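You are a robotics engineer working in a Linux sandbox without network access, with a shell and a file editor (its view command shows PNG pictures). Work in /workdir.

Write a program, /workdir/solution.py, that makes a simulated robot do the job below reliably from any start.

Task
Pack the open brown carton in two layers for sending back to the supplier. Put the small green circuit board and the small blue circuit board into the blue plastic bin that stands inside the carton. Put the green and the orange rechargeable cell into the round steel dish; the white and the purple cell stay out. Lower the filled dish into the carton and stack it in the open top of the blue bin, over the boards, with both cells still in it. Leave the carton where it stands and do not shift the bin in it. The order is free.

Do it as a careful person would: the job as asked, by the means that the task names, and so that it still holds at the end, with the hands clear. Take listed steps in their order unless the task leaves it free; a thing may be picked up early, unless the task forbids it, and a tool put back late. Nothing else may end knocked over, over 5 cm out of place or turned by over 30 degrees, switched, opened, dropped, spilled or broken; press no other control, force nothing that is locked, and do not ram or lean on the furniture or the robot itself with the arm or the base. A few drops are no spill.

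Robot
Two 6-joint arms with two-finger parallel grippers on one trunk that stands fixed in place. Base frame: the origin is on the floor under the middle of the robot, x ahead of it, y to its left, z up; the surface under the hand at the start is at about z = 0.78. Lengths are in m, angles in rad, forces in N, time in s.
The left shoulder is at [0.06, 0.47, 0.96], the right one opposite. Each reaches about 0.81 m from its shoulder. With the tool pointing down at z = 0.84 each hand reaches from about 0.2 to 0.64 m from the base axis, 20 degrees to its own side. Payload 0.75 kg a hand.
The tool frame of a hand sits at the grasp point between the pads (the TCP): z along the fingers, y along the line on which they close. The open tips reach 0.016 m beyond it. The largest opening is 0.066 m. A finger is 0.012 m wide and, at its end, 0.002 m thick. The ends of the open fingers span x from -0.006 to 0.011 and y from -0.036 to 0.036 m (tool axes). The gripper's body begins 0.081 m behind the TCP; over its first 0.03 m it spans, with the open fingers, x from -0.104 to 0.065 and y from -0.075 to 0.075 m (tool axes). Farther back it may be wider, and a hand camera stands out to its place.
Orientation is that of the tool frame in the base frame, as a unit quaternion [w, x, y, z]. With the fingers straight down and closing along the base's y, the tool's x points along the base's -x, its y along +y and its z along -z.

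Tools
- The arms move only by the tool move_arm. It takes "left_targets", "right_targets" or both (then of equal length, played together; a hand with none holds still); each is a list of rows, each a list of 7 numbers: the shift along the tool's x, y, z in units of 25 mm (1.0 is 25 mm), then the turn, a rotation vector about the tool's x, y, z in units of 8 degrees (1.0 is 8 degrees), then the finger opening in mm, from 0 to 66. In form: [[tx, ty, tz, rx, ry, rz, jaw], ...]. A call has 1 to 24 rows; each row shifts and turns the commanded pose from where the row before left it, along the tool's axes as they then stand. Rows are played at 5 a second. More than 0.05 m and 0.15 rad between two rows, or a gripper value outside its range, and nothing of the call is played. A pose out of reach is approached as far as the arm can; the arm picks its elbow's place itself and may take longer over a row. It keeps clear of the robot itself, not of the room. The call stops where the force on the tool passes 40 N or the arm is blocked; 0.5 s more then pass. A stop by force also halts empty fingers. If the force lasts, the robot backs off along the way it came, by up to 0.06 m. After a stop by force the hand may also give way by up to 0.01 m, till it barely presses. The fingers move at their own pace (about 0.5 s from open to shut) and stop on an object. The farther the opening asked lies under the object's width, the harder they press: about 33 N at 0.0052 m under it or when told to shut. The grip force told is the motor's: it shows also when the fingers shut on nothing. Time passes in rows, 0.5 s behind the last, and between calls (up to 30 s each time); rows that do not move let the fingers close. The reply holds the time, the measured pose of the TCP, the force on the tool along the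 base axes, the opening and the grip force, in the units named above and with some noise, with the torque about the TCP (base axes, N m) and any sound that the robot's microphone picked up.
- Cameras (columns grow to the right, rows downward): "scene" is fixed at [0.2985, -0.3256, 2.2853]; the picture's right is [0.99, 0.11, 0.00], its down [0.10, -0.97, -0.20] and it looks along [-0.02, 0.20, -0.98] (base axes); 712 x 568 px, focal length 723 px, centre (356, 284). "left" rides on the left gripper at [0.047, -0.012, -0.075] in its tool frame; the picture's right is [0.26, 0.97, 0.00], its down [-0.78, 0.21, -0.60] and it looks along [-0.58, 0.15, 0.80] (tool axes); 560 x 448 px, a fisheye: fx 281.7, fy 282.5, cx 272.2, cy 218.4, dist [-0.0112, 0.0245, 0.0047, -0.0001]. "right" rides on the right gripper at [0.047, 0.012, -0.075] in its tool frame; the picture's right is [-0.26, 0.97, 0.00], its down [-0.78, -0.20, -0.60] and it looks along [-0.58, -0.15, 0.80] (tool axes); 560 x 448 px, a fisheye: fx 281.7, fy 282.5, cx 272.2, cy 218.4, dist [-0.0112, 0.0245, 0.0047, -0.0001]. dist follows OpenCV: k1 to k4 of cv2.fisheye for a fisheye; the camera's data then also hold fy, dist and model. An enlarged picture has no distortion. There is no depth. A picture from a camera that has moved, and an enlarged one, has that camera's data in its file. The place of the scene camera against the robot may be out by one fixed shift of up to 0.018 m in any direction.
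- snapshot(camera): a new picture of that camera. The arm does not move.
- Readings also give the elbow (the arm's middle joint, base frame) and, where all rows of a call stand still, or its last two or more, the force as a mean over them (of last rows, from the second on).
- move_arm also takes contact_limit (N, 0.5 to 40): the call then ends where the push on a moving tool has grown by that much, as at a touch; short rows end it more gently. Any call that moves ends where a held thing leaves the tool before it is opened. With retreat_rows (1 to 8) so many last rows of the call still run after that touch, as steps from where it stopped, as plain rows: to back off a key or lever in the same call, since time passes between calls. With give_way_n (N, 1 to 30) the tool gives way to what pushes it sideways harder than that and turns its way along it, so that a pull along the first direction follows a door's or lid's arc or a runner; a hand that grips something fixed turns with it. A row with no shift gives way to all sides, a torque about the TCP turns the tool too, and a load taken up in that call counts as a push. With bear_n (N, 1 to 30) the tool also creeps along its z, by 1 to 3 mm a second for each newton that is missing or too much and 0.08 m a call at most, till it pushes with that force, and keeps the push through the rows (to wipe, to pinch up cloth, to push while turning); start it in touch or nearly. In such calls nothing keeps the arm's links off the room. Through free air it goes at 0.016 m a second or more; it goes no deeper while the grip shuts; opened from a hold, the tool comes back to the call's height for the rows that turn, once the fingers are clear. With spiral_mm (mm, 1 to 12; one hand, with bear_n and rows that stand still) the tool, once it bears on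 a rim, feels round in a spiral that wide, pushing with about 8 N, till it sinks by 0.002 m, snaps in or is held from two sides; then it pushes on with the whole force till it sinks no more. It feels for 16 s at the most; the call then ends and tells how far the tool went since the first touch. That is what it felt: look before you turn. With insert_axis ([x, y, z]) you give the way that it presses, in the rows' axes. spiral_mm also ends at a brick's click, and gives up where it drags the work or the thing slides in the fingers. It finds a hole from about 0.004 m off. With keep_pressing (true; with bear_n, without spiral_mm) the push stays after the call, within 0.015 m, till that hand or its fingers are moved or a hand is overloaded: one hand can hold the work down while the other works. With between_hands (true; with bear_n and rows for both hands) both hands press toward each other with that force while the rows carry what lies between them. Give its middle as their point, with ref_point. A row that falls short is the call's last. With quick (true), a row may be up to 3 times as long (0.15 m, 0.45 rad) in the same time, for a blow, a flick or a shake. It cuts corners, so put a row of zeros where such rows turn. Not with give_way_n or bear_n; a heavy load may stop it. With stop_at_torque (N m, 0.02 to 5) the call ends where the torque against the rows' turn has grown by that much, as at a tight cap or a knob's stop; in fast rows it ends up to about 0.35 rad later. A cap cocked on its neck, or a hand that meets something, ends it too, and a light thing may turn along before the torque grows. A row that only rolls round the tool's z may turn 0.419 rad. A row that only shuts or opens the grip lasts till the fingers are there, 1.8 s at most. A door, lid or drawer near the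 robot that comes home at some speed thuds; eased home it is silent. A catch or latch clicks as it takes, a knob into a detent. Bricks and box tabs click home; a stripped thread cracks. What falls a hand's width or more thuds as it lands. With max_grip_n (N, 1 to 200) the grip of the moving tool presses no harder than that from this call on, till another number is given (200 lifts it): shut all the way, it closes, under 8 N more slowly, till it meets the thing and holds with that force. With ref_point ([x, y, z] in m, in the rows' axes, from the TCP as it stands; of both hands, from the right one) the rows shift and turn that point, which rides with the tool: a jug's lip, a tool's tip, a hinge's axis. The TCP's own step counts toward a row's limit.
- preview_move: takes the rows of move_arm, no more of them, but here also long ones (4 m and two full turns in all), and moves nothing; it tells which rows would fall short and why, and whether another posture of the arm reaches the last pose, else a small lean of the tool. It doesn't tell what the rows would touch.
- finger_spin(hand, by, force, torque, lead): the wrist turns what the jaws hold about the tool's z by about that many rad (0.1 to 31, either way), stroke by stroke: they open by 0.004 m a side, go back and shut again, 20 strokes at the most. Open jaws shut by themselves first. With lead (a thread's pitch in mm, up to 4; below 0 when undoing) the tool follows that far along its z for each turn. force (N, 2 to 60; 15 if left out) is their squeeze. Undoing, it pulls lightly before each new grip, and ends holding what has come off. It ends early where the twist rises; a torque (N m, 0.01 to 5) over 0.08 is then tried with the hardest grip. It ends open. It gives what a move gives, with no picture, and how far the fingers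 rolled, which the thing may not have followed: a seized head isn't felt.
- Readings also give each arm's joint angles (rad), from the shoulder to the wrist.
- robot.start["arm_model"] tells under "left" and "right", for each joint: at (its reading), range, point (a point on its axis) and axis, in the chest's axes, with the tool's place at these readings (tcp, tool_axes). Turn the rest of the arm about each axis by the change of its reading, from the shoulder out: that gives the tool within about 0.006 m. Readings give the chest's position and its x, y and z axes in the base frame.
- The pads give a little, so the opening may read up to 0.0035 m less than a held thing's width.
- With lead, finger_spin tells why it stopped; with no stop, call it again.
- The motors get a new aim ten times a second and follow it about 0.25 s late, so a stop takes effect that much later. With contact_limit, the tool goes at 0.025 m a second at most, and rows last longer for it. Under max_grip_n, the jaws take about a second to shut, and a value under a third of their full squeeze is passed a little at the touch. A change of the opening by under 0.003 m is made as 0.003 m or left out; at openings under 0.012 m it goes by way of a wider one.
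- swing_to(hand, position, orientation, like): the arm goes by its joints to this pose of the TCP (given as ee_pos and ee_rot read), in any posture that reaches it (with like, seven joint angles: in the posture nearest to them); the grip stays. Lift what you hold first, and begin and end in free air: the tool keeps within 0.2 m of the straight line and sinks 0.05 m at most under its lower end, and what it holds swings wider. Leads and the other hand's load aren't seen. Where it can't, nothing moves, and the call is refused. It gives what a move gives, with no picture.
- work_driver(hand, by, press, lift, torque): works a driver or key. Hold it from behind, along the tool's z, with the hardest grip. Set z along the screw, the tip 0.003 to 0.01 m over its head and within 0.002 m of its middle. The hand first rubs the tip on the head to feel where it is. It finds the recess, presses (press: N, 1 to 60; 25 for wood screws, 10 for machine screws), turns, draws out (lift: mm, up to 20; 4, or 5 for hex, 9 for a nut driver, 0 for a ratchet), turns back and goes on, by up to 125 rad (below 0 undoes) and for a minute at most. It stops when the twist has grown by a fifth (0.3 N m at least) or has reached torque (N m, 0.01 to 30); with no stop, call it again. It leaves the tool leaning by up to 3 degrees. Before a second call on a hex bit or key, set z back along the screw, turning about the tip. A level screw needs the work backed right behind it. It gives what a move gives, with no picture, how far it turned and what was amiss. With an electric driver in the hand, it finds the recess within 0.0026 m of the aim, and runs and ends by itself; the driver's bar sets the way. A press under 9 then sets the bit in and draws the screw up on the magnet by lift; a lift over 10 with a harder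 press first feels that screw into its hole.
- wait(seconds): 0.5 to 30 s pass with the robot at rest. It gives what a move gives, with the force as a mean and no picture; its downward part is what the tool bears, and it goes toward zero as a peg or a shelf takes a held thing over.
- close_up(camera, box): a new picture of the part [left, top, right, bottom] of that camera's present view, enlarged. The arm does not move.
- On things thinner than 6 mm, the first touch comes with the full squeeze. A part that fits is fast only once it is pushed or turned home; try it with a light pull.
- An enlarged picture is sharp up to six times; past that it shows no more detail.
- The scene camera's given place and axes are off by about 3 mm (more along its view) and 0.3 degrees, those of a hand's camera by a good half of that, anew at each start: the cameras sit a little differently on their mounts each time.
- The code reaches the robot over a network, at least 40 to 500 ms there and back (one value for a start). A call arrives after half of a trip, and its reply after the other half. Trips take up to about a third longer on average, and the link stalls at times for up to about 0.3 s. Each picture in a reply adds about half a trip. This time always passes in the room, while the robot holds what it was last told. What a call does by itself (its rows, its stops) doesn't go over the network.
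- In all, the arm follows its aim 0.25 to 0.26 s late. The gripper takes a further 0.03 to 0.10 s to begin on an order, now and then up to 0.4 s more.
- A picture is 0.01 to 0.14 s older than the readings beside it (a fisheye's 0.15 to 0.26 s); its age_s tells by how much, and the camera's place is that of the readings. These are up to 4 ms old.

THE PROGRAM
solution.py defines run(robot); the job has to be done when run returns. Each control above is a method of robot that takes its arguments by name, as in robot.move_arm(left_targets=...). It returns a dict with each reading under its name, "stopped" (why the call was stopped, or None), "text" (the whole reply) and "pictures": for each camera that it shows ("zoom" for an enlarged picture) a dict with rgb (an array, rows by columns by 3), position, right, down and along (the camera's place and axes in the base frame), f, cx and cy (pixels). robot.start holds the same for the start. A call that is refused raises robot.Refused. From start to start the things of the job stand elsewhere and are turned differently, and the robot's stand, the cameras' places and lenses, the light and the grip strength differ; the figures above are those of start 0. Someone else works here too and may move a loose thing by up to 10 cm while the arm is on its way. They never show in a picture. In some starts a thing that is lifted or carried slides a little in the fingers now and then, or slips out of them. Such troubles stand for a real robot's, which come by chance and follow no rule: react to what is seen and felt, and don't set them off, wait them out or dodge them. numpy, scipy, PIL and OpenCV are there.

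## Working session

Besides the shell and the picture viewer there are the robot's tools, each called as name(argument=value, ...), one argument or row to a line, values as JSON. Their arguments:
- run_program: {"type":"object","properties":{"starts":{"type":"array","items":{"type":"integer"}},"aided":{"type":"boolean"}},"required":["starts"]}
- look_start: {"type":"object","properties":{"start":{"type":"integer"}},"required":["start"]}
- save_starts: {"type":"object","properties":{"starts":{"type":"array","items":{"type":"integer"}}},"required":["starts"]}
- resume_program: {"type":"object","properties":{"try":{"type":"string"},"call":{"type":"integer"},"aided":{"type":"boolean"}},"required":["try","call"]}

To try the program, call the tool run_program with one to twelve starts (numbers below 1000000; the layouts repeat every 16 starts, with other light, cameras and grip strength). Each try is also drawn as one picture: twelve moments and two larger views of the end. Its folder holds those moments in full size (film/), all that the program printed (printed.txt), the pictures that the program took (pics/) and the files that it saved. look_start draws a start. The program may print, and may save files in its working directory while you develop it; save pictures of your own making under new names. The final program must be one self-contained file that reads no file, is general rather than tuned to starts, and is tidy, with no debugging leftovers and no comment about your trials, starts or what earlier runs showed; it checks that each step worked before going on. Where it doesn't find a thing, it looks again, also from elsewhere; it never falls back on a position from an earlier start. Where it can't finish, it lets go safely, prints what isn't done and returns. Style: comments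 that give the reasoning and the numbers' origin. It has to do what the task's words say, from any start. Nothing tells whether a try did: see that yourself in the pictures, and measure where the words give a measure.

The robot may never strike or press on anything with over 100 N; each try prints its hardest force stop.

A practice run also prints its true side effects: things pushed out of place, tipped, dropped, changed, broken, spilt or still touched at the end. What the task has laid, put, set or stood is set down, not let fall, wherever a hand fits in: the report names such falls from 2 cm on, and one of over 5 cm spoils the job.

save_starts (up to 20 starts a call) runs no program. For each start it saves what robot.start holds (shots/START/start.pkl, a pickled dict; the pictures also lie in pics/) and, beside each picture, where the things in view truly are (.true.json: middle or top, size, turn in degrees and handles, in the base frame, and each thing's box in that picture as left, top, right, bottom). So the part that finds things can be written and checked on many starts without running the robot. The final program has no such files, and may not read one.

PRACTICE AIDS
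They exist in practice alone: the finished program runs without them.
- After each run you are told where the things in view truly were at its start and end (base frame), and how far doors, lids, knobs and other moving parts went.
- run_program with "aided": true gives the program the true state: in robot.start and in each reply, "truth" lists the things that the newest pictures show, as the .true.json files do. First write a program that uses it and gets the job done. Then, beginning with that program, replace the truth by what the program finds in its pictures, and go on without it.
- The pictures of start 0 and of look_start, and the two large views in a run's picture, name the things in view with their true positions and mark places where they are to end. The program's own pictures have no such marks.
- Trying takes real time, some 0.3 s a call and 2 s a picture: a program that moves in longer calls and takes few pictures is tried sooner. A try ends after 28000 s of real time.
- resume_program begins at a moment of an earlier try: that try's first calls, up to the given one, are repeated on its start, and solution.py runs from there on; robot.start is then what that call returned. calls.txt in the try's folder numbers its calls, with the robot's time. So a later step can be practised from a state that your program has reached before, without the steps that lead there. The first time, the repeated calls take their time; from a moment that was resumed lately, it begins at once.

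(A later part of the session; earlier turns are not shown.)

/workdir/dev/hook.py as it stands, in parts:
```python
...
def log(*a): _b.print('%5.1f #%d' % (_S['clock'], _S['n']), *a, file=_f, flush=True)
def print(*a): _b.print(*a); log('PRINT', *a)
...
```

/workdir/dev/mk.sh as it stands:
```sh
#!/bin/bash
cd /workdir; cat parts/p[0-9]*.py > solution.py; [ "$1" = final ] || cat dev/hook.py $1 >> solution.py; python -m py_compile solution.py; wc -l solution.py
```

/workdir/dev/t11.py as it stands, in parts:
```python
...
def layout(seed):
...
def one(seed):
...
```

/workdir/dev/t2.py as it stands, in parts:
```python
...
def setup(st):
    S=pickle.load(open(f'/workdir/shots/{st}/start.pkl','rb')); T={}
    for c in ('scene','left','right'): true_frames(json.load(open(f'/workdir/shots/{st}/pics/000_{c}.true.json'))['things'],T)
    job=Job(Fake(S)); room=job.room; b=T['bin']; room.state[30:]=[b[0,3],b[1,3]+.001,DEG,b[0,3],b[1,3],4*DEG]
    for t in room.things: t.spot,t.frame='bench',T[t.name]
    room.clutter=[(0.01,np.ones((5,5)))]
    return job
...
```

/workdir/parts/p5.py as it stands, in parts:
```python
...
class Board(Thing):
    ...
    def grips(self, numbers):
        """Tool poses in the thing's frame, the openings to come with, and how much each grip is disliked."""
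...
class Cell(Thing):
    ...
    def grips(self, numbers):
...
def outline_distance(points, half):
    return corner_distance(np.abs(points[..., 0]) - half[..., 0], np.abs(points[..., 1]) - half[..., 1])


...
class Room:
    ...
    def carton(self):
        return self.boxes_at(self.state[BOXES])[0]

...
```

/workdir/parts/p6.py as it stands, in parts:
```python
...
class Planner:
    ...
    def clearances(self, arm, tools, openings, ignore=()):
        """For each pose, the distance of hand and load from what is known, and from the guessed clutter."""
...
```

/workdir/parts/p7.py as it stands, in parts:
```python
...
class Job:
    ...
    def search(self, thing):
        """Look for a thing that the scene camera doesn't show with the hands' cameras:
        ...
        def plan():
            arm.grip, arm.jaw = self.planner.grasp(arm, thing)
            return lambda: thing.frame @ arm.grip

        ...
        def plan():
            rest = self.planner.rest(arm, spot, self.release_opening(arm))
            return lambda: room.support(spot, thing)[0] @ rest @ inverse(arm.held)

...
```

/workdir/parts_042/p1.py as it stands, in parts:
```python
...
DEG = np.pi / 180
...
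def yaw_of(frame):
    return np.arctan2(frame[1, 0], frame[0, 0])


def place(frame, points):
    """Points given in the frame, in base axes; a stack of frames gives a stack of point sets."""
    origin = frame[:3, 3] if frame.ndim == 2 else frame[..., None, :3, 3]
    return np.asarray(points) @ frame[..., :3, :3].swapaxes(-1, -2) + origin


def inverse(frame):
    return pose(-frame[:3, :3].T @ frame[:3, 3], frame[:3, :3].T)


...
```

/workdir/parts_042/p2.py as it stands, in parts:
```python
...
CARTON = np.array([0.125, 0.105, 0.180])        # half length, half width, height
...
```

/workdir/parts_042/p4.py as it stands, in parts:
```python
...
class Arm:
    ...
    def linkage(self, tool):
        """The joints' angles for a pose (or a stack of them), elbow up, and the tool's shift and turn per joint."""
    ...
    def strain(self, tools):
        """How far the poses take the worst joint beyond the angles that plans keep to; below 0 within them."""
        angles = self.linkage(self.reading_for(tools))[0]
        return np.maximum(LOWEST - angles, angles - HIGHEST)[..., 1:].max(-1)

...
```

View /tmp/m0.png

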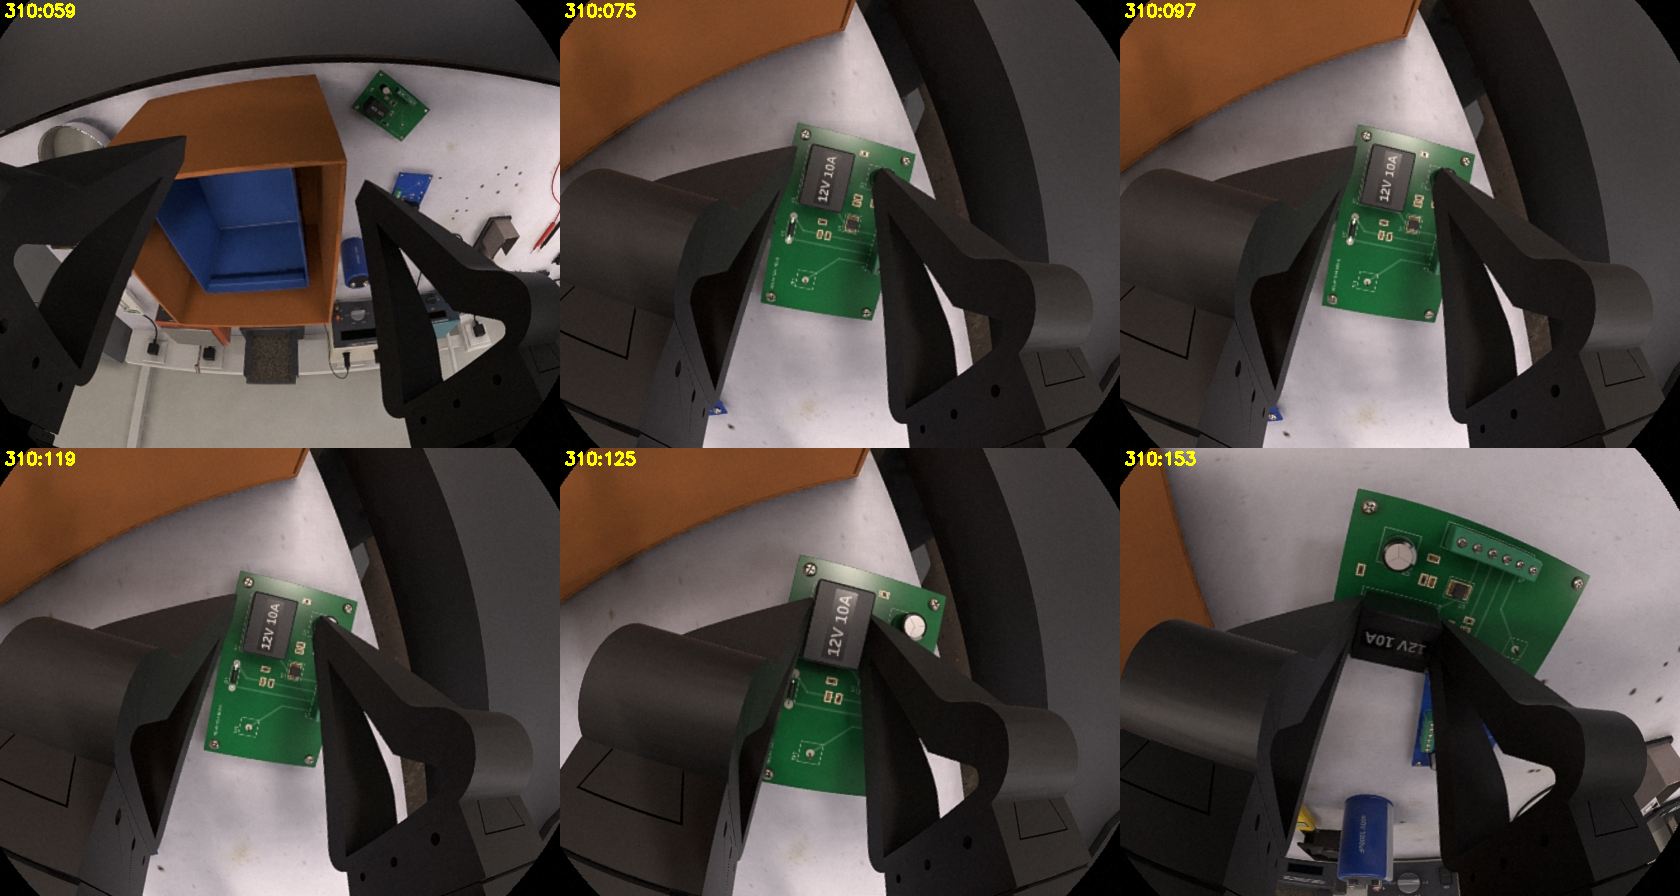

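```bash
cd /workdir && python - <<'E'
import glob,re,collections
rows=[]
for f in sorted(glob.glob('runs/*/log.txt')):
    L=open(f).read().split('\n'); plan=None
    for i,l in enumerate(L):
        m=re.search(r'plan take the (\w+) board .* tilt ([\d.]+) open (\d+) clear (\[.*\])',l)
        if m: plan=m
        if plan and re.search(r' jaw 0 ',l):
            nxt=L[i+1:]
            end=next((k for k,x in enumerate(nxt) if ' jaw ' in x),len(nxt))
            sl=[x for x in nxt[:end+3] if 'PRINT' in x]
            rows.append((f.split('/')[1],plan[1],float(plan[2]),int(plan[3]),plan[4],l.split()[-1],[s[:70] for s in sl])); plan=None
print(len(rows), 'with trouble', sum(bool(r[-1]) for r in rows))
for r in rows:
    if r[2]>8 or r[3]==30 or r[-1]: print(*r)
E
```

```text
167 with trouble 26
011_start0 green 0.1 43 [51.6 62.5] 0.025 [' 62.6 #44 PRINT Setback: the left hand is blocked']
012_start0 green 0.1 43 [51.6 62.5] 0.025 [' 80.6 #54 PRINT Setback: the left hand is blocked', '103.3 #66 PRINT Setback: the left hand is blocked']
012_start0 blue 0.1 43 [81.6 80. ] 0.025 ['217.6 #132 PRINT Setback: the left hand is blocked', '245.6 #146 PRINT Setback: the left hand is blocked']
012_start0 blue 0.1 43 [78.9 80. ] 0.025 ['313.4 #181 PRINT Setback: the left hand is blocked', '341.5 #195 PRINT Setback: the left hand is blocked']
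013_start0 green 0.1 43 [51.6 62.5] 0.025 [' 61.5 #44 PRINT Setback: the left hand is blocked', ' 83.7 #56 PRINT Setback: the left hand is blocked']
013_start0 blue 0.1 43 [81.6 82.5] 0.025 ['221.2 #147 PRINT Setback: the blue board does not get down to its plac', '247.2 #160 PRINT Setback: the left hand is blocked']
015_start3 blue 0.1 43 [72.7 75. ] 0.0249 ['115.3 #78 PRINT Setback: the blue board slipped out of the fingers']
017_start1 green 11.6 43 [14.1 17.5] 0.025 []
017_start11 blue 0.0 43 [ 99.  100.5] 0.0247 ['184.1 #113 PRINT Setback: the blue board does not get down to its plac']
018_start14 blue 3.9 43 [32.1 52. ] 0.0251 ['124.3 #81 PRINT Setback: the blue board slipped out of the fingers']
018_start14 blue 0.1 43 [88.1 84. ] 0.0251 ['150.4 #99 PRINT Setback: the blue board slipped out of the fingers']
018_start14 blue 0.1 43 [88.3 78. ] 0.0251 ['179.6 #119 PRINT Setback: the blue board slipped out of the fingers']
023_start14 blue 3.9 43 [32. 52.] 0.0251 ['115.0 #74 PRINT Setback: the blue board slipped out of the fingers']
023_start19 green 0.2 43 [61.6 16. ] 0.0249 [' 59.1 #36 PRINT Setback: the left hand has no room or reach to set the']
023_start22 green 9.5 43 [14.8 -7.5] 0.0249 []
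023_start35 blue 0.1 43 [72.9 75. ] 0.0248 ['123.2 #85 PRINT Setback: the blue board does not hang in the hand as i']
024_start14 blue 3.7 43 [31.9 51.5] 0.0251 ['141.6 #88 PRINT Setback: the blue board slipped out of the fingers']
024_start14 blue 0.1 43 [47.3 74. ] 0.0251 ['187.5 #118 PRINT Setback: the blue board does not hang in the hand as ']
024_start35 blue 0.1 43 [72.9 75. ] 0.0248 ['129.3 #86 PRINT Setback: the blue board does not hang in the hand as i']
029_start109 blue 0.2 43 [92.1 71.9] 0.0248 ['146.4 #101 PRINT Setback: the blue board does not hang in the hand as ']
029_start113 green 11.6 43 [14.2 20.5] 0.0248 []
029_start116 green 0.1 43 [36.3 24. ] 0.0248 [' 66.8 #41 PRINT Setback: the green board does not hang in the hand as ']
030_start109 green 0.2 43 [79.6 40.5] 0.0248 [' 59.5 #41 PRINT Setback: the green board does not hang in the hand as ']
033_start125 blue 0.1 43 [92.9 91.4] 0.0251 ['145.6 #92 PRINT Setback: the blue board slipped out of the fingers']
033_start126 blue 6.9 30 [14.5 45. ] 0.0181 []
033_start129 green 11.5 43 [14.1 17.5] 0.025 []
033_start130 green 0.0 43 [69.4 33.5] 0.0248 [' 71.8 #41 PRINT Setback: the green board does not hang in the hand as ']
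033_start130 green 0.0 43 [72.9 59.3] 0.0248 ['131.0 #77 PRINT Setback: the green board does not hang in the hand as ']
033_start130 blue 0.0 43 [86.1 98.4] 0.0248 ['249.8 #145 PRINT Setback: the blue board does not hang in the hand as ']
033_start131 green 8.5 43 [56.2  9.4] 0.0249 []
043_start310 green 28.3 30 [35. 10.] 0.018 []
048_start310 green 29.1 30 [33.1 10. ] 0.018 ['103.0 #32 PRINT Setback: the green board slipped out of the fingers']
048_start310 green 31.8 30 [27.5 10. ] 0.018 ['136.0 #51 PRINT Setback: the green board slipped out of the fingers']
048_start310 green 29.6 30 [33.8 10. ] 0.018 []
```

```bash
cd /workdir && dev/mk.sh final && cat > dev/t13.py <<'E'
exec(open('/workdir/dev/t11.py').read().split("def one(seed)")[0])
job=layout(13); room=job.room; P=job.planner; t=room.cells[1]; arm=room.arms[1]
for o in room.things: print(o.name,o.frame[:2,3]*1000,yaw_of(o.frame)/DEG)
print('carton',room.carton[:2,3],'gap',outline_distance(place(inverse(room.carton),place(t.frame,t.points)),CARTON).min())
for side in range(4):
  for p in (-55,-45,-35,35,45,55):
    g,op,d=t.grips(np.array([[side,p*DEG,0]])); T=t.frame@g
    print(side,p,'clear %.0f strain %.2f'%(P.clearances(arm,T,op,[t])[0][0]*1000,arm.strain(T[0])),arm.linkage(T[0])[0])
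# real layouts: gaps of cells and boards to the carton
G=[]
for st in range(16):
    job=setup(st); room=job.room
    G.append([outline_distance(place(inverse(room.carton),place(t.frame,t.points)),CARTON).min()*1000 for t in room.things])
print(np.round(G))
E
python dev/t13.py
```

```text
1665 solution.py
green board [293.8 284.7] 160.7276809605828
blue board [456.6 324.4] 112.9180042940326
green cell [ 434.  -185.7] -90.6194898407981
orange cell [428.7 -36.4] 13.803564267464422
dish [ 324.2 -114.6] 0.0
carton [0.3 0.1] gap 0.02082253899297236
0 -55 clear -32 strain 0.33 [ 1.1 -0.6  1.5 -1.6  0.7  2.2]
0 -45 clear -30 strain -0.06 [ 1.1 -0.7  1.4 -1.2  0.6  1.8]
0 -35 clear -33 strain -0.24 [ 1.  -0.7  1.3 -0.8  0.6  1.4]
0 35 clear -19 strain 0.55 [0.8 0.  0.  0.3 2.1 0.6]
0 45 clear -16 strain 0.55 [ 0.7  0.  -0.   0.4  2.2  0.6]
0 55 clear -22 strain 0.55 [0.7 0.1 0.  0.5 2.3 0.7]
1 -55 clear -10 strain -0.04 [ 0.6 -0.5  1.3  1.3  0.9 -2.1]
1 -45 clear -9 strain -0.28 [ 0.6 -0.6  1.2  1.   0.9 -1.9]
1 -35 clear -6 strain -0.37 [ 0.7 -0.6  1.1  0.8  0.9 -1.6]
1 35 clear -96 strain 0.55 [ 1.   0.   0.  -0.5  2.  -0.9]
1 45 clear -95 strain 0.55 [ 1.1  0.   0.  -0.6  2.1 -0.9]
1 55 clear -101 strain 0.55 [ 1.1  0.1 -0.  -0.7  2.2 -0.9]
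2 -55 clear -15 strain 0.55 [ 0.7  0.1  0.   0.6  2.3 -2.5]
2 -45 clear -16 strain 0.55 [ 0.7  0.  -0.   0.4  2.2 -2.5]
2 -35 clear -26 strain 0.55 [ 0.8 -0.   0.   0.3  2.1 -2.5]
2 35 clear -32 strain -0.23 [ 1.  -0.7  1.3 -0.8  0.6 -1.7]
2 45 clear -29 strain -0.03 [ 1.1 -0.7  1.4 -1.3  0.6 -1.3]
2 55 clear -29 strain 0.35 [ 1.1 -0.6  1.5 -1.7  0.7 -0.9]
3 -55 clear -97 strain 0.55 [ 1.1  0.1  0.  -0.7  2.2  2.2]
3 -45 clear -80 strain 0.55 [ 1.   0.   0.  -0.6  2.1  2.2]
3 -35 clear -74 strain 0.55 [ 1.  -0.   0.  -0.5  2.   2.2]
3 35 clear -6 strain -0.37 [ 0.7 -0.6  1.2  0.8  0.9  1.5]
3 45 clear -9 strain -0.27 [ 0.6 -0.6  1.2  1.   0.9  1.3]
3 55 clear -22 strain -0.03 [ 0.6 -0.5  1.3  1.3  0.9  1. ]
[[209. 100. 194. 309. 132.]
 [ 33. 164. 193. 271.  80.]
 [159. 175. 126. 274. 154.]
 [179.  93.  70. 279.  48.]
 [ 65. 159. 166. 235.  59.]
 [196. 185. 123.  67. 149.]
 [115. 108. 156.  81.  60.]
 [116. 120. 179.  67. 153.]
 [167.  36. 109.  47. 125.]
 [199. 144.  73. 101. 172.]
 [116. 131.  85. 253.  52.]
 [145. 149.  46. 186.  71.]
 [182.  42. 228. 138. 160.]
 [154. 143.  26. 235. 151.]
 [166.  29.  34. 239.  23.]
 [ 93. 166.  23. 150.  94.]]
```

```bash
cd /workdir && cat > dev/t13.py <<'E'
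exec(open('/workdir/dev/t11.py').read().split("def one(seed)")[0])
job=layout(13); room=job.room; P=job.planner; t=room.cells[1]; arm=room.arms[1]
for side,sg in ((1,-1),(3,1)):
  for p in (15,20,25,30,35,45):
    g,op,d=t.grips(np.array([[side,sg*p*DEG,0]])); T=t.frame@g
    print(side,p,*['%.0f'%(P.clearances(arm,T,op,ig)[0][0]*1000) for ig in ([t],[t,room.dish],room.things)])
E
python dev/t13.py
```

```text
1 15 -43 -43 -43
1 20 -35 -35 -35
1 25 -26 -26 -26
1 30 -13 -13 -13
1 35 -6 -0 -0
1 45 -9 19 19
3 15 -9 -9 -9
3 20 -3 -1 -1
3 25 -5 8 8
3 30 -7 16 16
3 35 -6 19 19
3 45 -9 2 5
```

```bash
cd /workdir && dev/mk.sh final && diff dev/final_b.py solution.py; awk 'length>135' solution.py | wc -l; python -m pyflakes solution.py 2>&1 | head; grep -n -i -E "open\(|pickle|truth|start [0-9]|trial|debug" solution.py; cp solution.py dev/final_c.py
```

```text
1665 solution.py
722a723
>     handiest = np.array([[1.0, 0.0]])
1218c1219
<         if arm.load is not None:
---
>         if arm.load not in (None, *ignore):
1263a1265,1294
>     def awkward(self, arm, opening):
>         """Whether the board is held askew, and so that it can't be set down in the bin, or only with its middle
>         higher than the 11 to 17 mm at which the handiest grip lets go."""
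>         if gap(arm.grip, arm.load.grips(Board.handiest)[0][0]) < 0.005:
>             return False
>         try:
>             return self.rest(arm, "bin", opening)[2, 3] > 0.018
>         except Setback:
>             return True
> 
>     def aside(self, arm, opening):
>         """The best tool pose for laying the board on bare bench nearby, so that its handiest grip has room there."""
>         board, start = arm.load, arm.tool @ arm.held
>         grips, openings, _ = board.grips(Board.handiest)
> 
>         def frames(numbers):    # x, y and how far it is turned
>             return pose(numbers * [1, 1, 0] + UP * BENCH, turn((yaw_of(start) + numbers[:, 2:]) * UP))
> 
>         def cost(numbers):
>             lying = frames(numbers)
>             return (np.linalg.norm((numbers - [*start[:2, 3], 0]) / [0.2, 0.2, 2 * np.pi], axis=1)
>                     + np.maximum(0.03 - self.room.clutter_distance(place(lying, board.points)), 0) / 0.002
>                     + self.pose_cost(arm, lying @ inverse(arm.held), opening)
>                     + self.pose_cost(arm, lying @ grips[0], openings[0], [board]))
> 
>         around = np.array([WORK_AREA[0][0, 3], start[1, 3], 0])     # well back from the bench's edge
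>         tool = frames(cheapest(cost, around[:, None] + np.outer([0.1, 0.12, np.pi], [-1, 1])))[0] @ inverse(arm.held)
>         self.check(arm, tool, opening, (), f"lay the {board.name} aside")
>         return tool
> 
1558,1560c1589,1591
<     def put_back(self, arm):
<         """Set the load down where it was taken from."""
<         spot, tool = arm.taken
---
>     def put_back(self, arm, elsewhere=None):
>         """Set the load down where it was taken from, or at another spot and pose of the tool."""
>         spot, tool = elsewhere or arm.taken
1586a1618,1621
>             # Beside the carton or the stand a board can only be taken askew. It is then laid aside and taken anew.
>             opening = self.release_opening(arm)
>             if thing in room.boards and thing.tries <= TRIES // 2 and self.planner.awkward(arm, opening):
>                 return self.put_back(arm, ("bench", self.planner.aside(arm, opening)))
0
python3.13: No module named pyflakes
```

run_program(
  starts=[400,401,402,403,404,405,406,407,408,409,410,411],
)

```text
start 400: the program ran to its end; ended at 346 s after 217 calls; force stops 0; side effects: none; picture: runs/049_start400/film.png
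truly, at the start (base frame, m): green relay board middle [0.314, 0.347, 0.791], turned -4.0 degrees; repair bin middle [0.34, -0.001, 0.846], turned -86.0 degrees; burnt blue relay board middle [0.329, 0.251, 0.791], turned -24.0 degrees; green rechargeable cell middle [0.43, -0.322, 0.787], turned 17.0 degrees; screw dish top [0.271, -0.313, 0.794], turned -88.0 degrees; orange rechargeable cell middle [0.44, -0.437, 0.787], turned 31.0 degrees; steel parts dish middle [0.271, -0.313, 0.801], turned -88.0 degrees; open carton middle [0.34, 0.0, 0.87], turned -3.0 degrees; large blue capacitor middle [0.53, 0.17, 0.822], turned -90.0 degrees; power transistor middle [0.507, 0.02, 0.782], turned -90.0 degrees; yellow capacitor discharger middle [0.541, 0.085, 0.788], turned -90.0 degrees; power transistor middle [0.537, 0.02, 0.782], turned -90.0 degrees; fresh carbon filter cassette middle [0.55, -0.07, 0.787], turned -90.0 degrees; power transistor middle [0.567, 0.02, 0.782], turned -90.0 degrees; white rechargeable cell middle [0.58, -0.29, 0.787], turned -90.0 degrees; purple rechargeable cell middle [0.58, -0.33, 0.787], turned -90.0 degrees
truly, at the end (base frame, m): green relay board middle [0.297, -0.015, 0.799], turned -84.0 degrees; repair bin middle [0.34, -0.001, 0.846], turned -86.0 degrees; burnt blue relay board middle [0.387, 0.014, 0.799], turned 94.0 degrees; green rechargeable cell middle [0.388, -0.008, 0.894], turned 14.0 degrees; screw dish top [0.346, 0.0, 0.889], turned -11.0 degrees; orange rechargeable cell middle [0.396, 0.014, 0.894], turned 16.0 degrees; steel parts dish middle [0.346, 0.0, 0.896], turned -11.0 degrees; red probe lead middle [0.337, 0.684, 0.787]; black probe lead middle [0.36, 0.711, 0.79]; flux brush middle [0.495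, -0.453, 0.784], turned -90.0 degrees; soldering iron stand middle [0.575, 0.49, 0.808], turned -90.0 degrees; red test probe middle [0.569, 0.695, 0.785], turned -90.0 degrees; multimeter dial middle [0.443, 0.86, 0.812], turned to 0.0 degrees (shut 0.0, open 120.0); long-nose pliers middle [0.324, 0.891, 0.786], turned -90.0 degrees; soldering iron middle [0.586, 0.49, 0.823], turned -90.0 degrees; black test probe middle [0.569, 0.725, 0.785], turned -90.0 degrees
truly, parts that move: multimeter dial turns from 0 (shut) to 120 (open) degrees: 0 at the start, 0 to 0 on the way, 0 at the end; test fan rotor turns from 0 (shut) to 360 (open) degrees: 0 at the start, 0 to 0 on the way, 0 at the end; multimeter light button slides from 0 (shut) to 2 (open) mm: -0 at the start, -0 to -0 on the way, -0 at the end; preheater dial turns from 0 (shut) to 140 (open) degrees: 0 at the start, 0 to 0 on the way, 0 at the end; charger spring contact slides from 0 (shut) to 4 (open) mm: -0 at the start, -0 to -0 on the way, -0 at the end

start 401: the program ran to its end; ended at 407 s after 243 calls; force stops 0; side effects: none; picture: runs/049_start401/film.png
truly, at the start (base frame, m): green relay board middle [0.287, 0.187, 0.791], turned 34.0 degrees; repair bin middle [0.34, -0.001, 0.846], turned -86.0 degrees; burnt blue relay board middle [0.407, 0.324, 0.791], turned -127.0 degrees; green rechargeable cell middle [0.413, -0.321, 0.787], turned -180.0 degrees; screw dish top [0.276, -0.261, 0.794], turned -111.0 degrees; orange rechargeable cell middle [0.385, -0.396, 0.787], turned 130.0 degrees; steel parts dish middle [0.276, -0.261, 0.801], turned -111.0 degrees; open carton middle [0.34, 0.0, 0.87], turned -3.0 degrees; power transistor middle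 [0.506, 0.02, 0.782], turned -90.0 degrees; large blue capacitor middle [0.53, 0.17, 0.822], turned -90.0 degrees; yellow capacitor discharger middle [0.541, 0.085, 0.788], turned -90.0 degrees; power transistor middle [0.536, 0.02, 0.782], turned -90.0 degrees; fresh carbon filter cassette middle [0.55, -0.07, 0.787], turned -90.0 degrees; power transistor middle [0.566, 0.02, 0.782], turned -90.0 degrees; white rechargeable cell middle [0.58, -0.29, 0.787], turned -90.0 degrees; purple rechargeable cell middle [0.58, -0.33, 0.787], turned -90.0 degrees
truly, at the end (base frame, m): green relay board middle [0.299, -0.013, 0.799], turned -84.0 degrees; repair bin middle [0.34, -0.001, 0.846], turned -86.0 degrees; burnt blue relay board middle [0.389, 0.017, 0.799], turned 95.0 degrees; green rechargeable cell middle [0.339, 0.049, 0.893], turned -80.0 degrees; screw dish top [0.346, -0.001, 0.886], turned 32.0 degrees; orange rechargeable cell middle [0.342, 0.036, 0.893], turned 98.0 degrees; steel parts dish middle [0.346, -0.001, 0.893], turned 32.0 degrees; red probe lead middle [0.337, 0.684, 0.787]; black probe lead middle [0.36, 0.711, 0.79]; flux brush middle [0.495, -0.453, 0.784], turned -90.0 degrees; soldering iron stand middle [0.575, 0.49, 0.808], turned -90.0 degrees
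truly, parts that move: multimeter dial turns from 0 (shut) to 120 (open) degrees: 0 at the start, 0 to 0 on the way, 0 at the end; test fan rotor turns from 0 (shut) to 360 (open) degrees: 0 at the start, 0 to 0 on the way, 0 at the end; multimeter light button slides from 0 (shut) to 2 (open) mm: -0 at the start, -0 to -0 on the way, -0 at the end; preheater dial turns from 0 (shut) to 140 (open) degrees: 0 at the start, 0 to 0 on the way, 0 at the end
Setback: the green board is not where it was

start 402: the program ran to its end; ended at 334 s after 222 calls; force stops 0; side effects: none; picture: runs/049_start402/film.png
truly, at the start (base frame, m): green relay board middle [0.255, 0.315, 0.791], turned -40.0 degrees; repair bin middle [0.34, -0.001, 0.846], turned -86.0 degrees; burnt blue relay board middle [0.437, 0.321, 0.791], turned 167.0 degrees; green rechargeable cell middle [0.457, -0.245, 0.787], turned -64.0 degrees; screw dish top [0.27, -0.335, 0.794], turned 16.0 degrees; orange rechargeable cell middle [0.441, -0.401, 0.787], turned -179.0 degrees; steel parts dish middle [0.27, -0.335, 0.801], turned 16.0 degrees; open carton middle [0.34, 0.0, 0.87], turned -3.0 degrees; power transistor middle [0.507, 0.02, 0.782], turned -90.0 degrees; large blue capacitor middle [0.53, 0.17, 0.822], turned -90.0 degrees; yellow capacitor discharger middle [0.541, 0.085, 0.788], turned -90.0 degrees; power transistor middle [0.537, 0.02, 0.782], turned -90.0 degrees; fresh carbon filter cassette middle [0.55, -0.07, 0.787], turned -90.0 degrees; power transistor middle [0.567, 0.02, 0.782], turned -90.0 degrees
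truly, at the end (base frame, m): green relay board middle [0.292, -0.02, 0.799], turned -85.0 degrees; repair bin middle [0.34, -0.001, 0.846], turned -86.0 degrees; burnt blue relay board middle [0.389, 0.013, 0.799], turned 90.0 degrees; green rechargeable cell middle [0.349, 0.051, 0.891], turned 89.0 degrees; screw dish top [0.345, -0.001, 0.885], turned 159.0 degrees; orange rechargeable cell middle [0.348, 0.036, 0.892], turned 85.0 degrees; steel parts dish middle [0.345, -0.001, 0.892], turned 159.0 degrees; red probe lead middle [0.337, 0.684, 0.787]; black probe lead middle [0.36, 0.711, 0.79]; flux brush middle [0.495, -0.453, 0.784], turned -90.0 degrees; soldering iron stand middle [0.575, 0.49, 0.808], turned -90.0 degrees
truly, parts that move: multimeter dial turns from 0 (shut) to 120 (open) degrees: 0 at the start, 0 to 0 on the way, 0 at the end; test fan rotor turns from 0 (shut) to 360 (open) degrees: 0 at the start, 0 to 0 on the way, 0 at the end; multimeter light button slides from 0 (shut) to 2 (open) mm: -0 at the start, -0 to -0 on the way, -0 at the end; preheater dial turns from 0 (shut) to 140 (open) degrees: 0 at the start, 0 to 0 on the way, 0 at the end; charger spring contact slides from 0 (shut) to 4 (open) mm: -0 at the start, -0 to -0 on the way, -0 at the end

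start 403: the program ran to its end; ended at 367 s after 226 calls; force stops 0; side effects: none; picture: runs/049_start403/film.png
truly, at the start (base frame, m): green relay board middle [0.257, 0.336, 0.791], turned 67.0 degrees; repair bin middle [0.34, -0.001, 0.846], turned -86.0 degrees; burnt blue relay board middle [0.326, 0.234, 0.791], turned -8.0 degrees; green rechargeable cell middle [0.425, -0.183, 0.787], turned -83.0 degrees; screw dish top [0.261, -0.229, 0.794], turned 4.0 degrees; orange rechargeable cell middle [0.433, -0.407, 0.787], turned 155.0 degrees; steel parts dish middle [0.261, -0.229, 0.801], turned 4.0 degrees; open carton middle [0.34, 0.0, 0.87], turned -3.0 degrees; power transistor middle [0.506, 0.02, 0.782], turned -90.0 degrees; large blue capacitor middle [0.53, 0.17, 0.822], turned -90.0 degrees; yellow capacitor discharger middle [0.541, 0.085, 0.788], turned -90.0 degrees; power transistor middle [0.536, 0.02, 0.782], turned -90.0 degrees; fresh carbon filter cassette middle [0.55, -0.07, 0.787], turned -90.0 degrees; power transistor middle [0.566, 0.02, 0.782], turned -90.0 degrees; white rechargeable cell middle [0.58, -0.29, 0.787], turned -90.0 degrees; purple rechargeable cell middle [0.58, -0.33, 0.787], turned -90.0 degrees
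truly, at the end (base frame, m): green relay board middle [0.297, 0.009, 0.799], turned 95.0 degrees; repair bin middle [0.34, -0.001, 0.846], turned -86.0 degrees; burnt blue relay board middle [0.389, 0.013, 0.799], turned 91.0 degrees; green rechargeable cell middle [0.375, -0.041, 0.894], turned 126.0 degrees; screw dish top [0.345, 0.0, 0.889], turned 169.0 degrees; orange rechargeable cell middle [0.385, -0.016, 0.893], turned 128.0 degrees; steel parts dish middle [0.345, 0.0, 0.896], turned 169.0 degrees; red probe lead middle [0.337, 0.684, 0.787]; black probe lead middle [0.36, 0.711, 0.79]; flux brush middle [0.495, -0.453, 0.784], turned -90.0 degrees; soldering iron stand middle [0.575, 0.49, 0.808], turned -90.0 degrees
truly, parts that move: multimeter dial turns from 0 (shut) to 120 (open) degrees: 0 at the start, 0 to 0 on the way, 0 at the end; test fan rotor turns from 0 (shut) to 360 (open) degrees: 0 at the start, 0 to 0 on the way, 0 at the end; multimeter light button slides from 0 (shut) to 2 (open) mm: -0 at the start, -0 to -0 on the way, -0 at the end; preheater dial turns from 0 (shut) to 140 (open) degrees: 0 at the start, 0 to 0 on the way, 0 at the end; charger spring contact slides from 0 (shut) to 4 (open) mm: -0 at the start, -0 to -0 on the way, -0 at the end

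start 404: the program ran to its end; ended at 432 s after 271 calls; force stops 0; side effects: none; picture: runs/049_start404/film.png
truly, at the start (base frame, m): green relay board middle [0.41, 0.256, 0.791], turned -5.0 degrees; repair bin middle [0.34, 0.049, 0.846], turned -86.0 degrees; burnt blue relay board middle [0.379, 0.356, 0.791], turned 165.0 degrees; green rechargeable cell middle [0.458, -0.244, 0.787], turned 167.0 degrees; screw dish top [0.283, -0.19, 0.794], turned -92.0 degrees; orange rechargeable cell middle [0.367, -0.307, 0.787], turned -60.0 degrees; steel parts dish middle [0.283, -0.19, 0.801], turned -92.0 degrees; open carton middle [0.34, 0.05, 0.87], turned -3.0 degrees; large blue capacitor middle [0.53, 0.22, 0.822], turned -90.0 degrees; fresh carbon filter cassette middle [0.55, -0.02, 0.787], turned -90.0 degrees; power transistor middle [0.507, 0.07, 0.782], turned -90.0 degrees; yellow capacitor discharger middle [0.541, 0.135, 0.788], turned -90.0 degrees; power transistor middle [0.537, 0.07, 0.782], turned -90.0 degrees
truly, at the end (base frame, m): green relay board middle [0.297, 0.033, 0.799], turned -87.0 degrees; repair bin middle [0.34, 0.049, 0.846], turned -86.0 degrees; burnt blue relay board middle [0.391, 0.061, 0.799], turned 92.0 degrees; green rechargeable cell middle [0.378, 0.078, 0.891], turned -112.0 degrees; screw dish top [0.344, 0.05, 0.887], turned 51.0 degrees; orange rechargeable cell middle [0.343, 0.101, 0.895], turned 54.0 degrees; steel parts dish middle [0.345, 0.05, 0.894], turned 51.0 degrees; red probe lead middle [0.337, 0.734, 0.787]; black probe lead middle [0.36, 0.761, 0.79]; flux brush middle [0.495, -0.403, 0.784], turned -90.0 degrees; soldering iron stand middle [0.575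, 0.54, 0.808], turned -90.0 degrees; soldering iron middle [0.586, 0.54, 0.823], turned -90.0 degrees
truly, parts that move: test fan rotor turns from 0 (shut) to 360 (open) degrees: 0 at the start, 0 to 0 on the way, 0 at the end; preheater dial turns from 0 (shut) to 140 (open) degrees: 0 at the start, 0 to 0 on the way, 0 at the end; charger spring contact slides from 0 (shut) to 4 (open) mm: -0 at the start, -0 to -0 on the way, -0 at the end
Setback: the dish does not hang in the hand as it should
Setback: the dish does not hang in the hand as it should

start 405: the program ran to its end; ended at 382 s after 228 calls; force stops 0; side effects: none; picture: runs/049_start405/film.png
truly, at the start (base frame, m): green relay board middle [0.278, 0.4, 0.791], turned -101.0 degrees; repair bin middle [0.34, 0.049, 0.846], turned -86.0 degrees; burnt blue relay board middle [0.441, 0.394, 0.791], turned 42.0 degrees; green rechargeable cell middle [0.399, -0.202, 0.787], turned 10.0 degrees; screw dish top [0.264, -0.28, 0.794], turned -177.0 degrees; orange rechargeable cell middle [0.384, -0.131, 0.787], turned 97.0 degrees; steel parts dish middle [0.264, -0.28, 0.801], turned -177.0 degrees; open carton middle [0.34, 0.05, 0.87], turned -3.0 degrees; large blue capacitor middle [0.53, 0.22, 0.822], turned -90.0 degrees; yellow capacitor discharger middle [0.541, 0.135, 0.788], turned -90.0 degrees; power transistor middle [0.507, 0.07, 0.782], turned -90.0 degrees; power transistor middle [0.537, 0.07, 0.782], turned -90.0 degrees; power transistor middle [0.567, 0.07, 0.782], turned -90.0 degrees; fresh carbon filter cassette middle [0.55, -0.02, 0.787], turned -90.0 degrees
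truly, at the end (base frame, m): green relay board middle [0.386, 0.064, 0.799], turned 94.0 degrees; repair bin middle [0.34, 0.049, 0.846], turned -86.0 degrees; burnt blue relay board middle [0.297, 0.034, 0.799], turned -87.0 degrees; green rechargeable cell middle [0.36, 0.1, 0.895], turned -106.0 degrees; screw dish top [0.346, 0.05, 0.888], turned -54.0 degrees; orange rechargeable cell middle [0.337, -0.001, 0.895], turned 77.0 degrees; steel parts dish middle [0.346, 0.05, 0.895], turned -54.0 degrees; red probe lead middle [0.337, 0.734, 0.787]; black probe lead middle [0.36, 0.761, 0.79]; flux brush middle [0.495, -0.403, 0.784], turned -90.0 degrees; soldering iron stand middle [0.575, 0.54, 0.808], turned -90.0 degrees; soldering iron middle [0.586, 0.54, 0.823], turned -90.0 degrees
truly, parts that move: test fan rotor turns from 0 (shut) to 360 (open) degrees: 0 at the start, 0 to 0 on the way, 0 at the end; soldering temperature dial turns from 0 (shut) to 180 (open) degrees: 0 at the start, 0 to 0 on the way, 0 at the end; soldering station switch slides from 0 (shut) to 12 (open) mm: -0 at the start, -0 to -0 on the way, -0 at the end; power supply switch slides from 0 (shut) to 12 (open) mm: -0 at the start, -0 to -0 on the way, -0 at the end; voltage dial turns from 0 (shut) to 180 (open) degrees: 0 at the start, 0 to 0 on the way, 0 at the end; preheater dial turns from 0 (shut) to 140 (open) degrees: 0 at the start, 0 to 0 on the way, 0 at the end

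start 406: the program ran to its end; ended at 402 s after 229 calls; force stops 0; side effects: none; picture: runs/049_start406/film.png
truly, at the start (base frame, m): green relay board middle [0.263, 0.269, 0.791], turned -144.0 degrees; repair bin middle [0.34, -0.001, 0.846], turned -86.0 degrees; burnt blue relay board middle [0.407, 0.25, 0.791], turned -7.0 degrees; green rechargeable cell middle [0.435, -0.282, 0.787], turned 140.0 degrees; screw dish top [0.279, -0.241, 0.794], turned -175.0 degrees; orange rechargeable cell middle [0.397, -0.21, 0.787], turned 170.0 degrees; steel parts dish middle [0.279, -0.241, 0.801], turned -175.0 degrees; open carton middle [0.34, 0.0, 0.87], turned -3.0 degrees; large blue capacitor middle [0.53, 0.17, 0.822], turned -90.0 degrees; power transistor middle [0.507, 0.02, 0.782], turned -90.0 degrees; yellow capacitor discharger middle [0.541, 0.085, 0.788], turned -90.0 degrees; power transistor middle [0.537, 0.02, 0.782], turned -90.0 degrees; fresh carbon filter cassette middle [0.55, -0.07, 0.787], turned -90.0 degrees; power transistor middle [0.567, 0.02, 0.782], turned -90.0 degrees; white rechargeable cell middle [0.58, -0.29, 0.787], turned -90.0 degrees; purple rechargeable cell middle [0.58, -0.33, 0.787], turned -90.0 degrees
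truly, at the end (base frame, m): green relay board middle [0.292, -0.015, 0.799], turned -88.0 degrees; repair bin middle [0.34, -0.001, 0.846], turned -86.0 degrees; burnt blue relay board middle [0.388, 0.014, 0.799], turned 95.0 degrees; green rechargeable cell middle [0.323, 0.043, 0.89], turned -69.0 degrees; screw dish top [0.348, -0.001, 0.886], turned -20.0 degrees; orange rechargeable cell middle [0.339, 0.036, 0.892], turned -62.0 degrees; steel parts dish middle [0.348, -0.001, 0.893], turned -20.0 degrees; red probe lead middle [0.337, 0.684, 0.787]; black probe lead middle [0.36, 0.711, 0.79]; flux brush middle [0.495, -0.453, 0.784], turned -90.0 degrees; soldering iron stand middle [0.575, 0.49, 0.808], turned -90.0 degrees; red test probe middle [0.569, 0.695, 0.785], turned -90.0 degrees; multimeter dial middle [0.443, 0.86, 0.812], turned to 0.0 degrees (shut 0.0, open 120.0); long-nose pliers middle [0.324, 0.891, 0.786], turned -90.0 degrees
truly, parts that move: multimeter dial turns from 0 (shut) to 120 (open) degrees: 0 at the start, 0 to 0 on the way, 0 at the end; test fan rotor turns from 0 (shut) to 360 (open) degrees: 0 at the start, 0 to 0 on the way, 0 at the end; multimeter light button slides from 0 (shut) to 2 (open) mm: -0 at the start, -0 to -0 on the way, -0 at the end; preheater dial turns from 0 (shut) to 140 (open) degrees: 0 at the start, 0 to 0 on the way, 0 at the end; charger spring contact slides from 0 (shut) to 4 (open) mm: -0 at the start, -0 to -0 on the way, -0 at the end

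start 407: the program ran to its end; ended at 421 s after 229 calls; force stops 0; side effects: none; picture: runs/049_start407/film.png
truly, at the start (base frame, m): green relay board middle [0.291, 0.317, 0.791], turned -152.0 degrees; repair bin middle [0.34, 0.049, 0.846], turned -86.0 degrees; burnt blue relay board middle [0.428, 0.307, 0.791], turned 2.0 degrees; green rechargeable cell middle [0.443, -0.242, 0.787], turned 97.0 degrees; screw dish top [0.295, -0.283, 0.794], turned 55.0 degrees; orange rechargeable cell middle [0.334, -0.141, 0.787], turned 57.0 degrees; steel parts dish middle [0.295, -0.283, 0.801], turned 55.0 degrees; open carton middle [0.34, 0.05, 0.87], turned -3.0 degrees; power transistor middle [0.506, 0.07, 0.782], turned -90.0 degrees; large blue capacitor middle [0.53, 0.22, 0.822], turned -90.0 degrees; yellow capacitor discharger middle [0.541, 0.135, 0.788], turned -90.0 degrees; power transistor middle [0.536, 0.07, 0.782], turned -90.0 degrees; fresh carbon filter cassette middle [0.55, -0.02, 0.787], turned -90.0 degrees; white rechargeable cell middle [0.58, -0.24, 0.787], turned -90.0 degrees; purple rechargeable cell middle [0.58, -0.28, 0.787], turned -90.0 degrees; power transistor middle [0.566, 0.07, 0.782], turned -90.0 degrees
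truly, at the end (base frame, m): green relay board middle [0.299, 0.033, 0.799], turned -85.0 degrees; repair bin middle [0.34, 0.049, 0.846], turned -86.0 degrees; burnt blue relay board middle [0.386, 0.064, 0.799], turned 94.0 degrees; green rechargeable cell middle [0.381, 0.055, 0.896], turned -167.0 degrees; screw dish top [0.343, 0.049, 0.889], turned 117.0 degrees; orange rechargeable cell middle [0.394, 0.06, 0.896], turned 13.0 degrees; steel parts dish middle [0.343, 0.049, 0.896], turned 117.0 degrees; red probe lead middle [0.337, 0.734, 0.787]; black probe lead middle [0.36, 0.761, 0.79]; flux brush middle [0.495, -0.403, 0.784], turned -90.0 degrees; soldering iron stand middle [0.575, 0.54, 0.808], turned -90.0 degrees; soldering iron middle [0.586, 0.54, 0.823], turned -90.0 degrees
truly, parts that move: test fan rotor turns from 0 (shut) to 360 (open) degrees: 0 at the start, 0 to 0 on the way, 0 at the end; preheater dial turns from 0 (shut) to 140 (open) degrees: 0 at the start, 0 to 0 on the way, 0 at the end

start 408: the program ran to its end; ended at 416 s after 255 calls; force stops 0; side effects: none; picture: runs/049_start408/film.png
truly, at the start (base frame, m): green relay board middle [0.364, 0.327, 0.791], turned 123.0 degrees; repair bin middle [0.34, -0.001, 0.846], turned -86.0 degrees; burnt blue relay board middle [0.409, 0.183, 0.791], turned -15.0 degrees; green rechargeable cell middle [0.45, -0.225, 0.787], turned -73.0 degrees; screw dish top [0.285, -0.306, 0.794], turned 95.0 degrees; orange rechargeable cell middle [0.388, -0.165, 0.787], turned 109.0 degrees; steel parts dish middle [0.285, -0.306, 0.801], turned 95.0 degrees; open carton middle [0.34, 0.0, 0.87], turned -3.0 degrees; large blue capacitor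 middle [0.53, 0.17, 0.822], turned -90.0 degrees; yellow capacitor discharger middle [0.541, 0.085, 0.788], turned -90.0 degrees; power transistor middle [0.506, 0.02, 0.782], turned -90.0 degrees; fresh carbon filter cassette middle [0.55, -0.07, 0.787], turned -90.0 degrees; power transistor middle [0.536, 0.02, 0.782], turned -90.0 degrees; white rechargeable cell middle [0.58, -0.29, 0.787], turned -90.0 degrees; purple rechargeable cell middle [0.58, -0.33, 0.787], turned -90.0 degrees; power transistor middle [0.566, 0.02, 0.782], turned -90.0 degrees
truly, at the end (base frame, m): green relay board middle [0.393, 0.017, 0.799], turned 95.0 degrees; repair bin middle [0.34, -0.001, 0.846], turned -86.0 degrees; burnt blue relay board middle [0.293, -0.015, 0.799], turned -93.0 degrees; green rechargeable cell middle [0.374, 0.039, 0.895], turned 59.0 degrees; screw dish top [0.345, 0.0, 0.889], turned 168.0 degrees; orange rechargeable cell middle [0.349, 0.035, 0.896], turned -113.0 degrees; steel parts dish middle [0.345, 0.0, 0.896], turned 168.0 degrees; red probe lead middle [0.337, 0.684, 0.787]; black probe lead middle [0.36, 0.711, 0.79]; flux brush middle [0.495, -0.453, 0.784], turned -90.0 degrees; soldering iron stand middle [0.575, 0.49, 0.808], turned -90.0 degrees; red test probe middle [0.569, 0.695, 0.785], turned -90.0 degrees; soldering iron middle [0.586, 0.49, 0.823], turned -90.0 degrees; black test probe middle [0.569, 0.725, 0.785], turned -90.0 degrees
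truly, parts that move: multimeter dial turns from 0 (shut) to 120 (open) degrees: 0 at the start, 0 to 0 on the way, 0 at the end; test fan rotor turns from 0 (shut) to 360 (open) degrees: 0 at the start, 0 to 0 on the way, 0 at the end; multimeter light button slides from 0 (shut) to 2 (open) mm: -0 at the start, -0 to -0 on the way, -0 at the end; voltage dial turns from 0 (shut) to 180 (open) degrees: 0 at the start, 0 to 0 on the way, 0 at the end; preheater dial turns from 0 (shut) to 140 (open) degrees: 0 at the start, 0 to 0 on the way, 0 at the end
Setback: the dish slipped out of the fingers

start 409: the program ran to its end; ended at 379 s after 247 calls; force stops 0; side effects: none; picture: runs/049_start409/film.png
truly, at the start (base frame, m): green relay board middle [0.238, 0.39, 0.791], turned 12.0 degrees; repair bin middle [0.34, 0.049, 0.846], turned -86.0 degrees; burnt blue relay board middle [0.393, 0.351, 0.791], turned -74.0 degrees; green rechargeable cell middle [0.407, -0.152, 0.787], turned 20.0 degrees; screw dish top [0.291, -0.303, 0.794], turned -180.0 degrees; orange rechargeable cell middle [0.331, -0.179, 0.787], turned -141.0 degrees; steel parts dish middle [0.291, -0.303, 0.801], turned -180.0 degrees; open carton middle [0.34, 0.05, 0.87], turned -3.0 degrees; large blue capacitor middle [0.53, 0.22, 0.822], turned -90.0 degrees; yellow capacitor discharger middle [0.541, 0.135, 0.788], turned -90.0 degrees; power transistor middle [0.507, 0.07, 0.782], turned -90.0 degrees; power transistor middle [0.537, 0.07, 0.782], turned -90.0 degrees; fresh carbon filter cassette middle [0.55, -0.02, 0.787], turned -90.0 degrees; power transistor middle [0.567, 0.07, 0.782], turned -90.0 degrees
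truly, at the end (base frame, m): green relay board middle [0.297, 0.036, 0.799], turned -86.0 degrees; repair bin middle [0.34, 0.049, 0.846], turned -86.0 degrees; green rechargeable cell middle [0.345, 0.101, 0.897], turned -87.0 degrees; screw dish top [0.345, 0.05, 0.89], turned -35.0 degrees; orange rechargeable cell middle [0.346, 0.087, 0.897], turned -88.0 degrees; steel parts dish middle [0.345, 0.05, 0.897], turned -35.0 degrees; red probe lead middle [0.337, 0.734, 0.787]; black probe lead middle [0.36, 0.761, 0.79]; flux brush middle [0.495, -0.403, 0.784], turned -90.0 degrees; soldering iron stand middle [0.575, 0.54, 0.808], turned -90.0 degrees; soldering iron middle [0.586, 0.54, 0.823], turned -90.0 degrees
truly, parts that move: test fan rotor turns from 0 (shut) to 360 (open) degrees: 0 at the start, 0 to 0 on the way, 0 at the end; preheater dial turns from 0 (shut) to 140 (open) degrees: 0 at the start, 0 to 0 on the way, 0 at the end
Setback: the green board is not where it was

start 410: the program ran to its end; ended at 452 s after 231 calls; force stops 0; side effects: none; picture: runs/049_start410/film.png
truly, at the start (base frame, m): green relay board middle [0.311, 0.305, 0.791], turned 174.0 degrees; repair bin middle [0.39, 0.049, 0.846], turned -86.0 degrees; burnt blue relay board middle [0.457, 0.335, 0.791], turned -28.0 degrees; green rechargeable cell middle [0.46, -0.163, 0.787], turned -3.0 degrees; screw dish top [0.323, -0.183, 0.794], turned -178.0 degrees; orange rechargeable cell middle [0.445, -0.322, 0.787], turned -108.0 degrees; steel parts dish middle [0.323, -0.183, 0.801], turned -178.0 degrees; open carton middle [0.39, 0.05, 0.87], turned -3.0 degrees; power transistor middle [0.556, 0.07, 0.782], turned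 -90.0 degrees; large blue capacitor middle [0.58, 0.22, 0.822], turned -90.0 degrees; yellow capacitor discharger middle [0.591, 0.135, 0.788], turned -90.0 degrees; power transistor middle [0.586, 0.07, 0.782], turned -90.0 degrees
truly, at the end (base frame, m): green relay board middle [0.335, 0.029, 0.799], turned -87.0 degrees; repair bin middle [0.39, 0.049, 0.846], turned -86.0 degrees; burnt blue relay board middle [0.446, 0.065, 0.799], turned 93.0 degrees; green rechargeable cell middle [0.431, 0.055, 0.895], turned -71.0 degrees; screw dish top [0.393, 0.049, 0.889], turned -14.0 degrees; orange rechargeable cell middle [0.421, 0.091, 0.895], turned -124.0 degrees; steel parts dish middle [0.393, 0.049, 0.896], turned -14.0 degrees; red probe lead middle [0.387, 0.734, 0.787]; black probe lead middle [0.41, 0.761, 0.79]; flux brush middle [0.545, -0.403, 0.784], turned -90.0 degrees
truly, parts that move: test fan rotor turns from 0 (shut) to 360 (open) degrees: 0 at the start, 0 to 0 on the way, 0 at the end; preheater dial turns from 0 (shut) to 140 (open) degrees: 0 at the start, 0 to 0 on the way, 0 at the end

start 411: the program ran to its end; ended at 350 s after 222 calls; force stops 0; side effects: none; picture: runs/049_start411/film.png
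truly, at the start (base frame, m): green relay board middle [0.327, 0.302, 0.791], turned -136.0 degrees; repair bin middle [0.34, -0.001, 0.846], turned -86.0 degrees; burnt blue relay board middle [0.451, 0.304, 0.791], turned 82.0 degrees; green rechargeable cell middle [0.395, -0.174, 0.787], turned 177.0 degrees; screw dish top [0.266, -0.252, 0.794], turned 15.0 degrees; orange rechargeable cell middle [0.458, -0.305, 0.787], turned 68.0 degrees; steel parts dish middle [0.266, -0.252, 0.801], turned 15.0 degrees; open carton middle [0.34, 0.0, 0.87], turned -3.0 degrees; large blue capacitor middle [0.53, 0.17, 0.822], turned -90.0 degrees; yellow capacitor discharger middle [0.541, 0.085, 0.788], turned -90.0 degrees; power transistor middle [0.507, 0.02, 0.782], turned -90.0 degrees; power transistor middle [0.537, 0.02, 0.782], turned -90.0 degrees; fresh carbon filter cassette middle [0.55, -0.07, 0.787], turned -90.0 degrees; power transistor middle [0.567, 0.02, 0.782], turned -90.0 degrees; white rechargeable cell middle [0.58, -0.29, 0.787], turned -90.0 degrees
truly, at the end (base frame, m): green relay board middle [0.297, -0.019, 0.799], turned -86.0 degrees; repair bin middle [0.34, -0.001, 0.846], turned -86.0 degrees; burnt blue relay board middle [0.377, 0.016, 0.799], turned 94.0 degrees; green rechargeable cell middle [0.356, -0.034, 0.896], turned -172.0 degrees; screw dish top [0.347, -0.001, 0.889], turned 165.0 degrees; orange rechargeable cell middle [0.385, -0.036, 0.894], turned 140.0 degrees; steel parts dish middle [0.348, -0.001, 0.896], turned 165.0 degrees; red probe lead middle [0.337, 0.684, 0.787]; black probe lead middle [0.36, 0.711, 0.79]; flux brush middle [0.495, -0.453, 0.784], turned -90.0 degrees; soldering iron stand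 middle [0.575, 0.49, 0.808], turned -90.0 degrees; red test probe middle [0.569, 0.695, 0.785], turned -90.0 degrees; multimeter dial middle [0.443, 0.86, 0.812], turned to 0.0 degrees (shut 0.0, open 120.0); soldering iron middle [0.586, 0.49, 0.823], turned -90.0 degrees; sponge middle [0.59, -0.45, 0.796]; long-nose pliers middle [0.324, 0.891, 0.786], turned -90.0 degrees
truly, parts that move: multimeter dial turns from 0 (shut) to 120 (open) degrees: 0 at the start, 0 to 0 on the way, 0 at the end; test fan rotor turns from 0 (shut) to 360 (open) degrees: 0 at the start, 0 to 0 on the way, 0 at the end; multimeter light button slides from 0 (shut) to 2 (open) mm: -0 at the start, -0 to -0 on the way, -0 at the end; power supply switch slides from 0 (shut) to 12 (open) mm: -0 at the start, -0 to -0 on the way, -0 at the end; soldering temperature dial turns from 0 (shut) to 180 (open) degrees: 0 at the start, 0 to 0 on the way, 0 at the end; soldering station switch slides from 0 (shut) to 12 (open) mm: -0 at the start, -0 to -0 on the way, -0 at the end; charger spring contact slides from 0 (shut) to 4 (open) mm: -0 at the start, -0 to -0 on the way, -0 at the end; preheater dial turns from 0 (shut) to 140 (open) degrees: 0 at the start, 0 to 0 on the way, 0 at the end
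```

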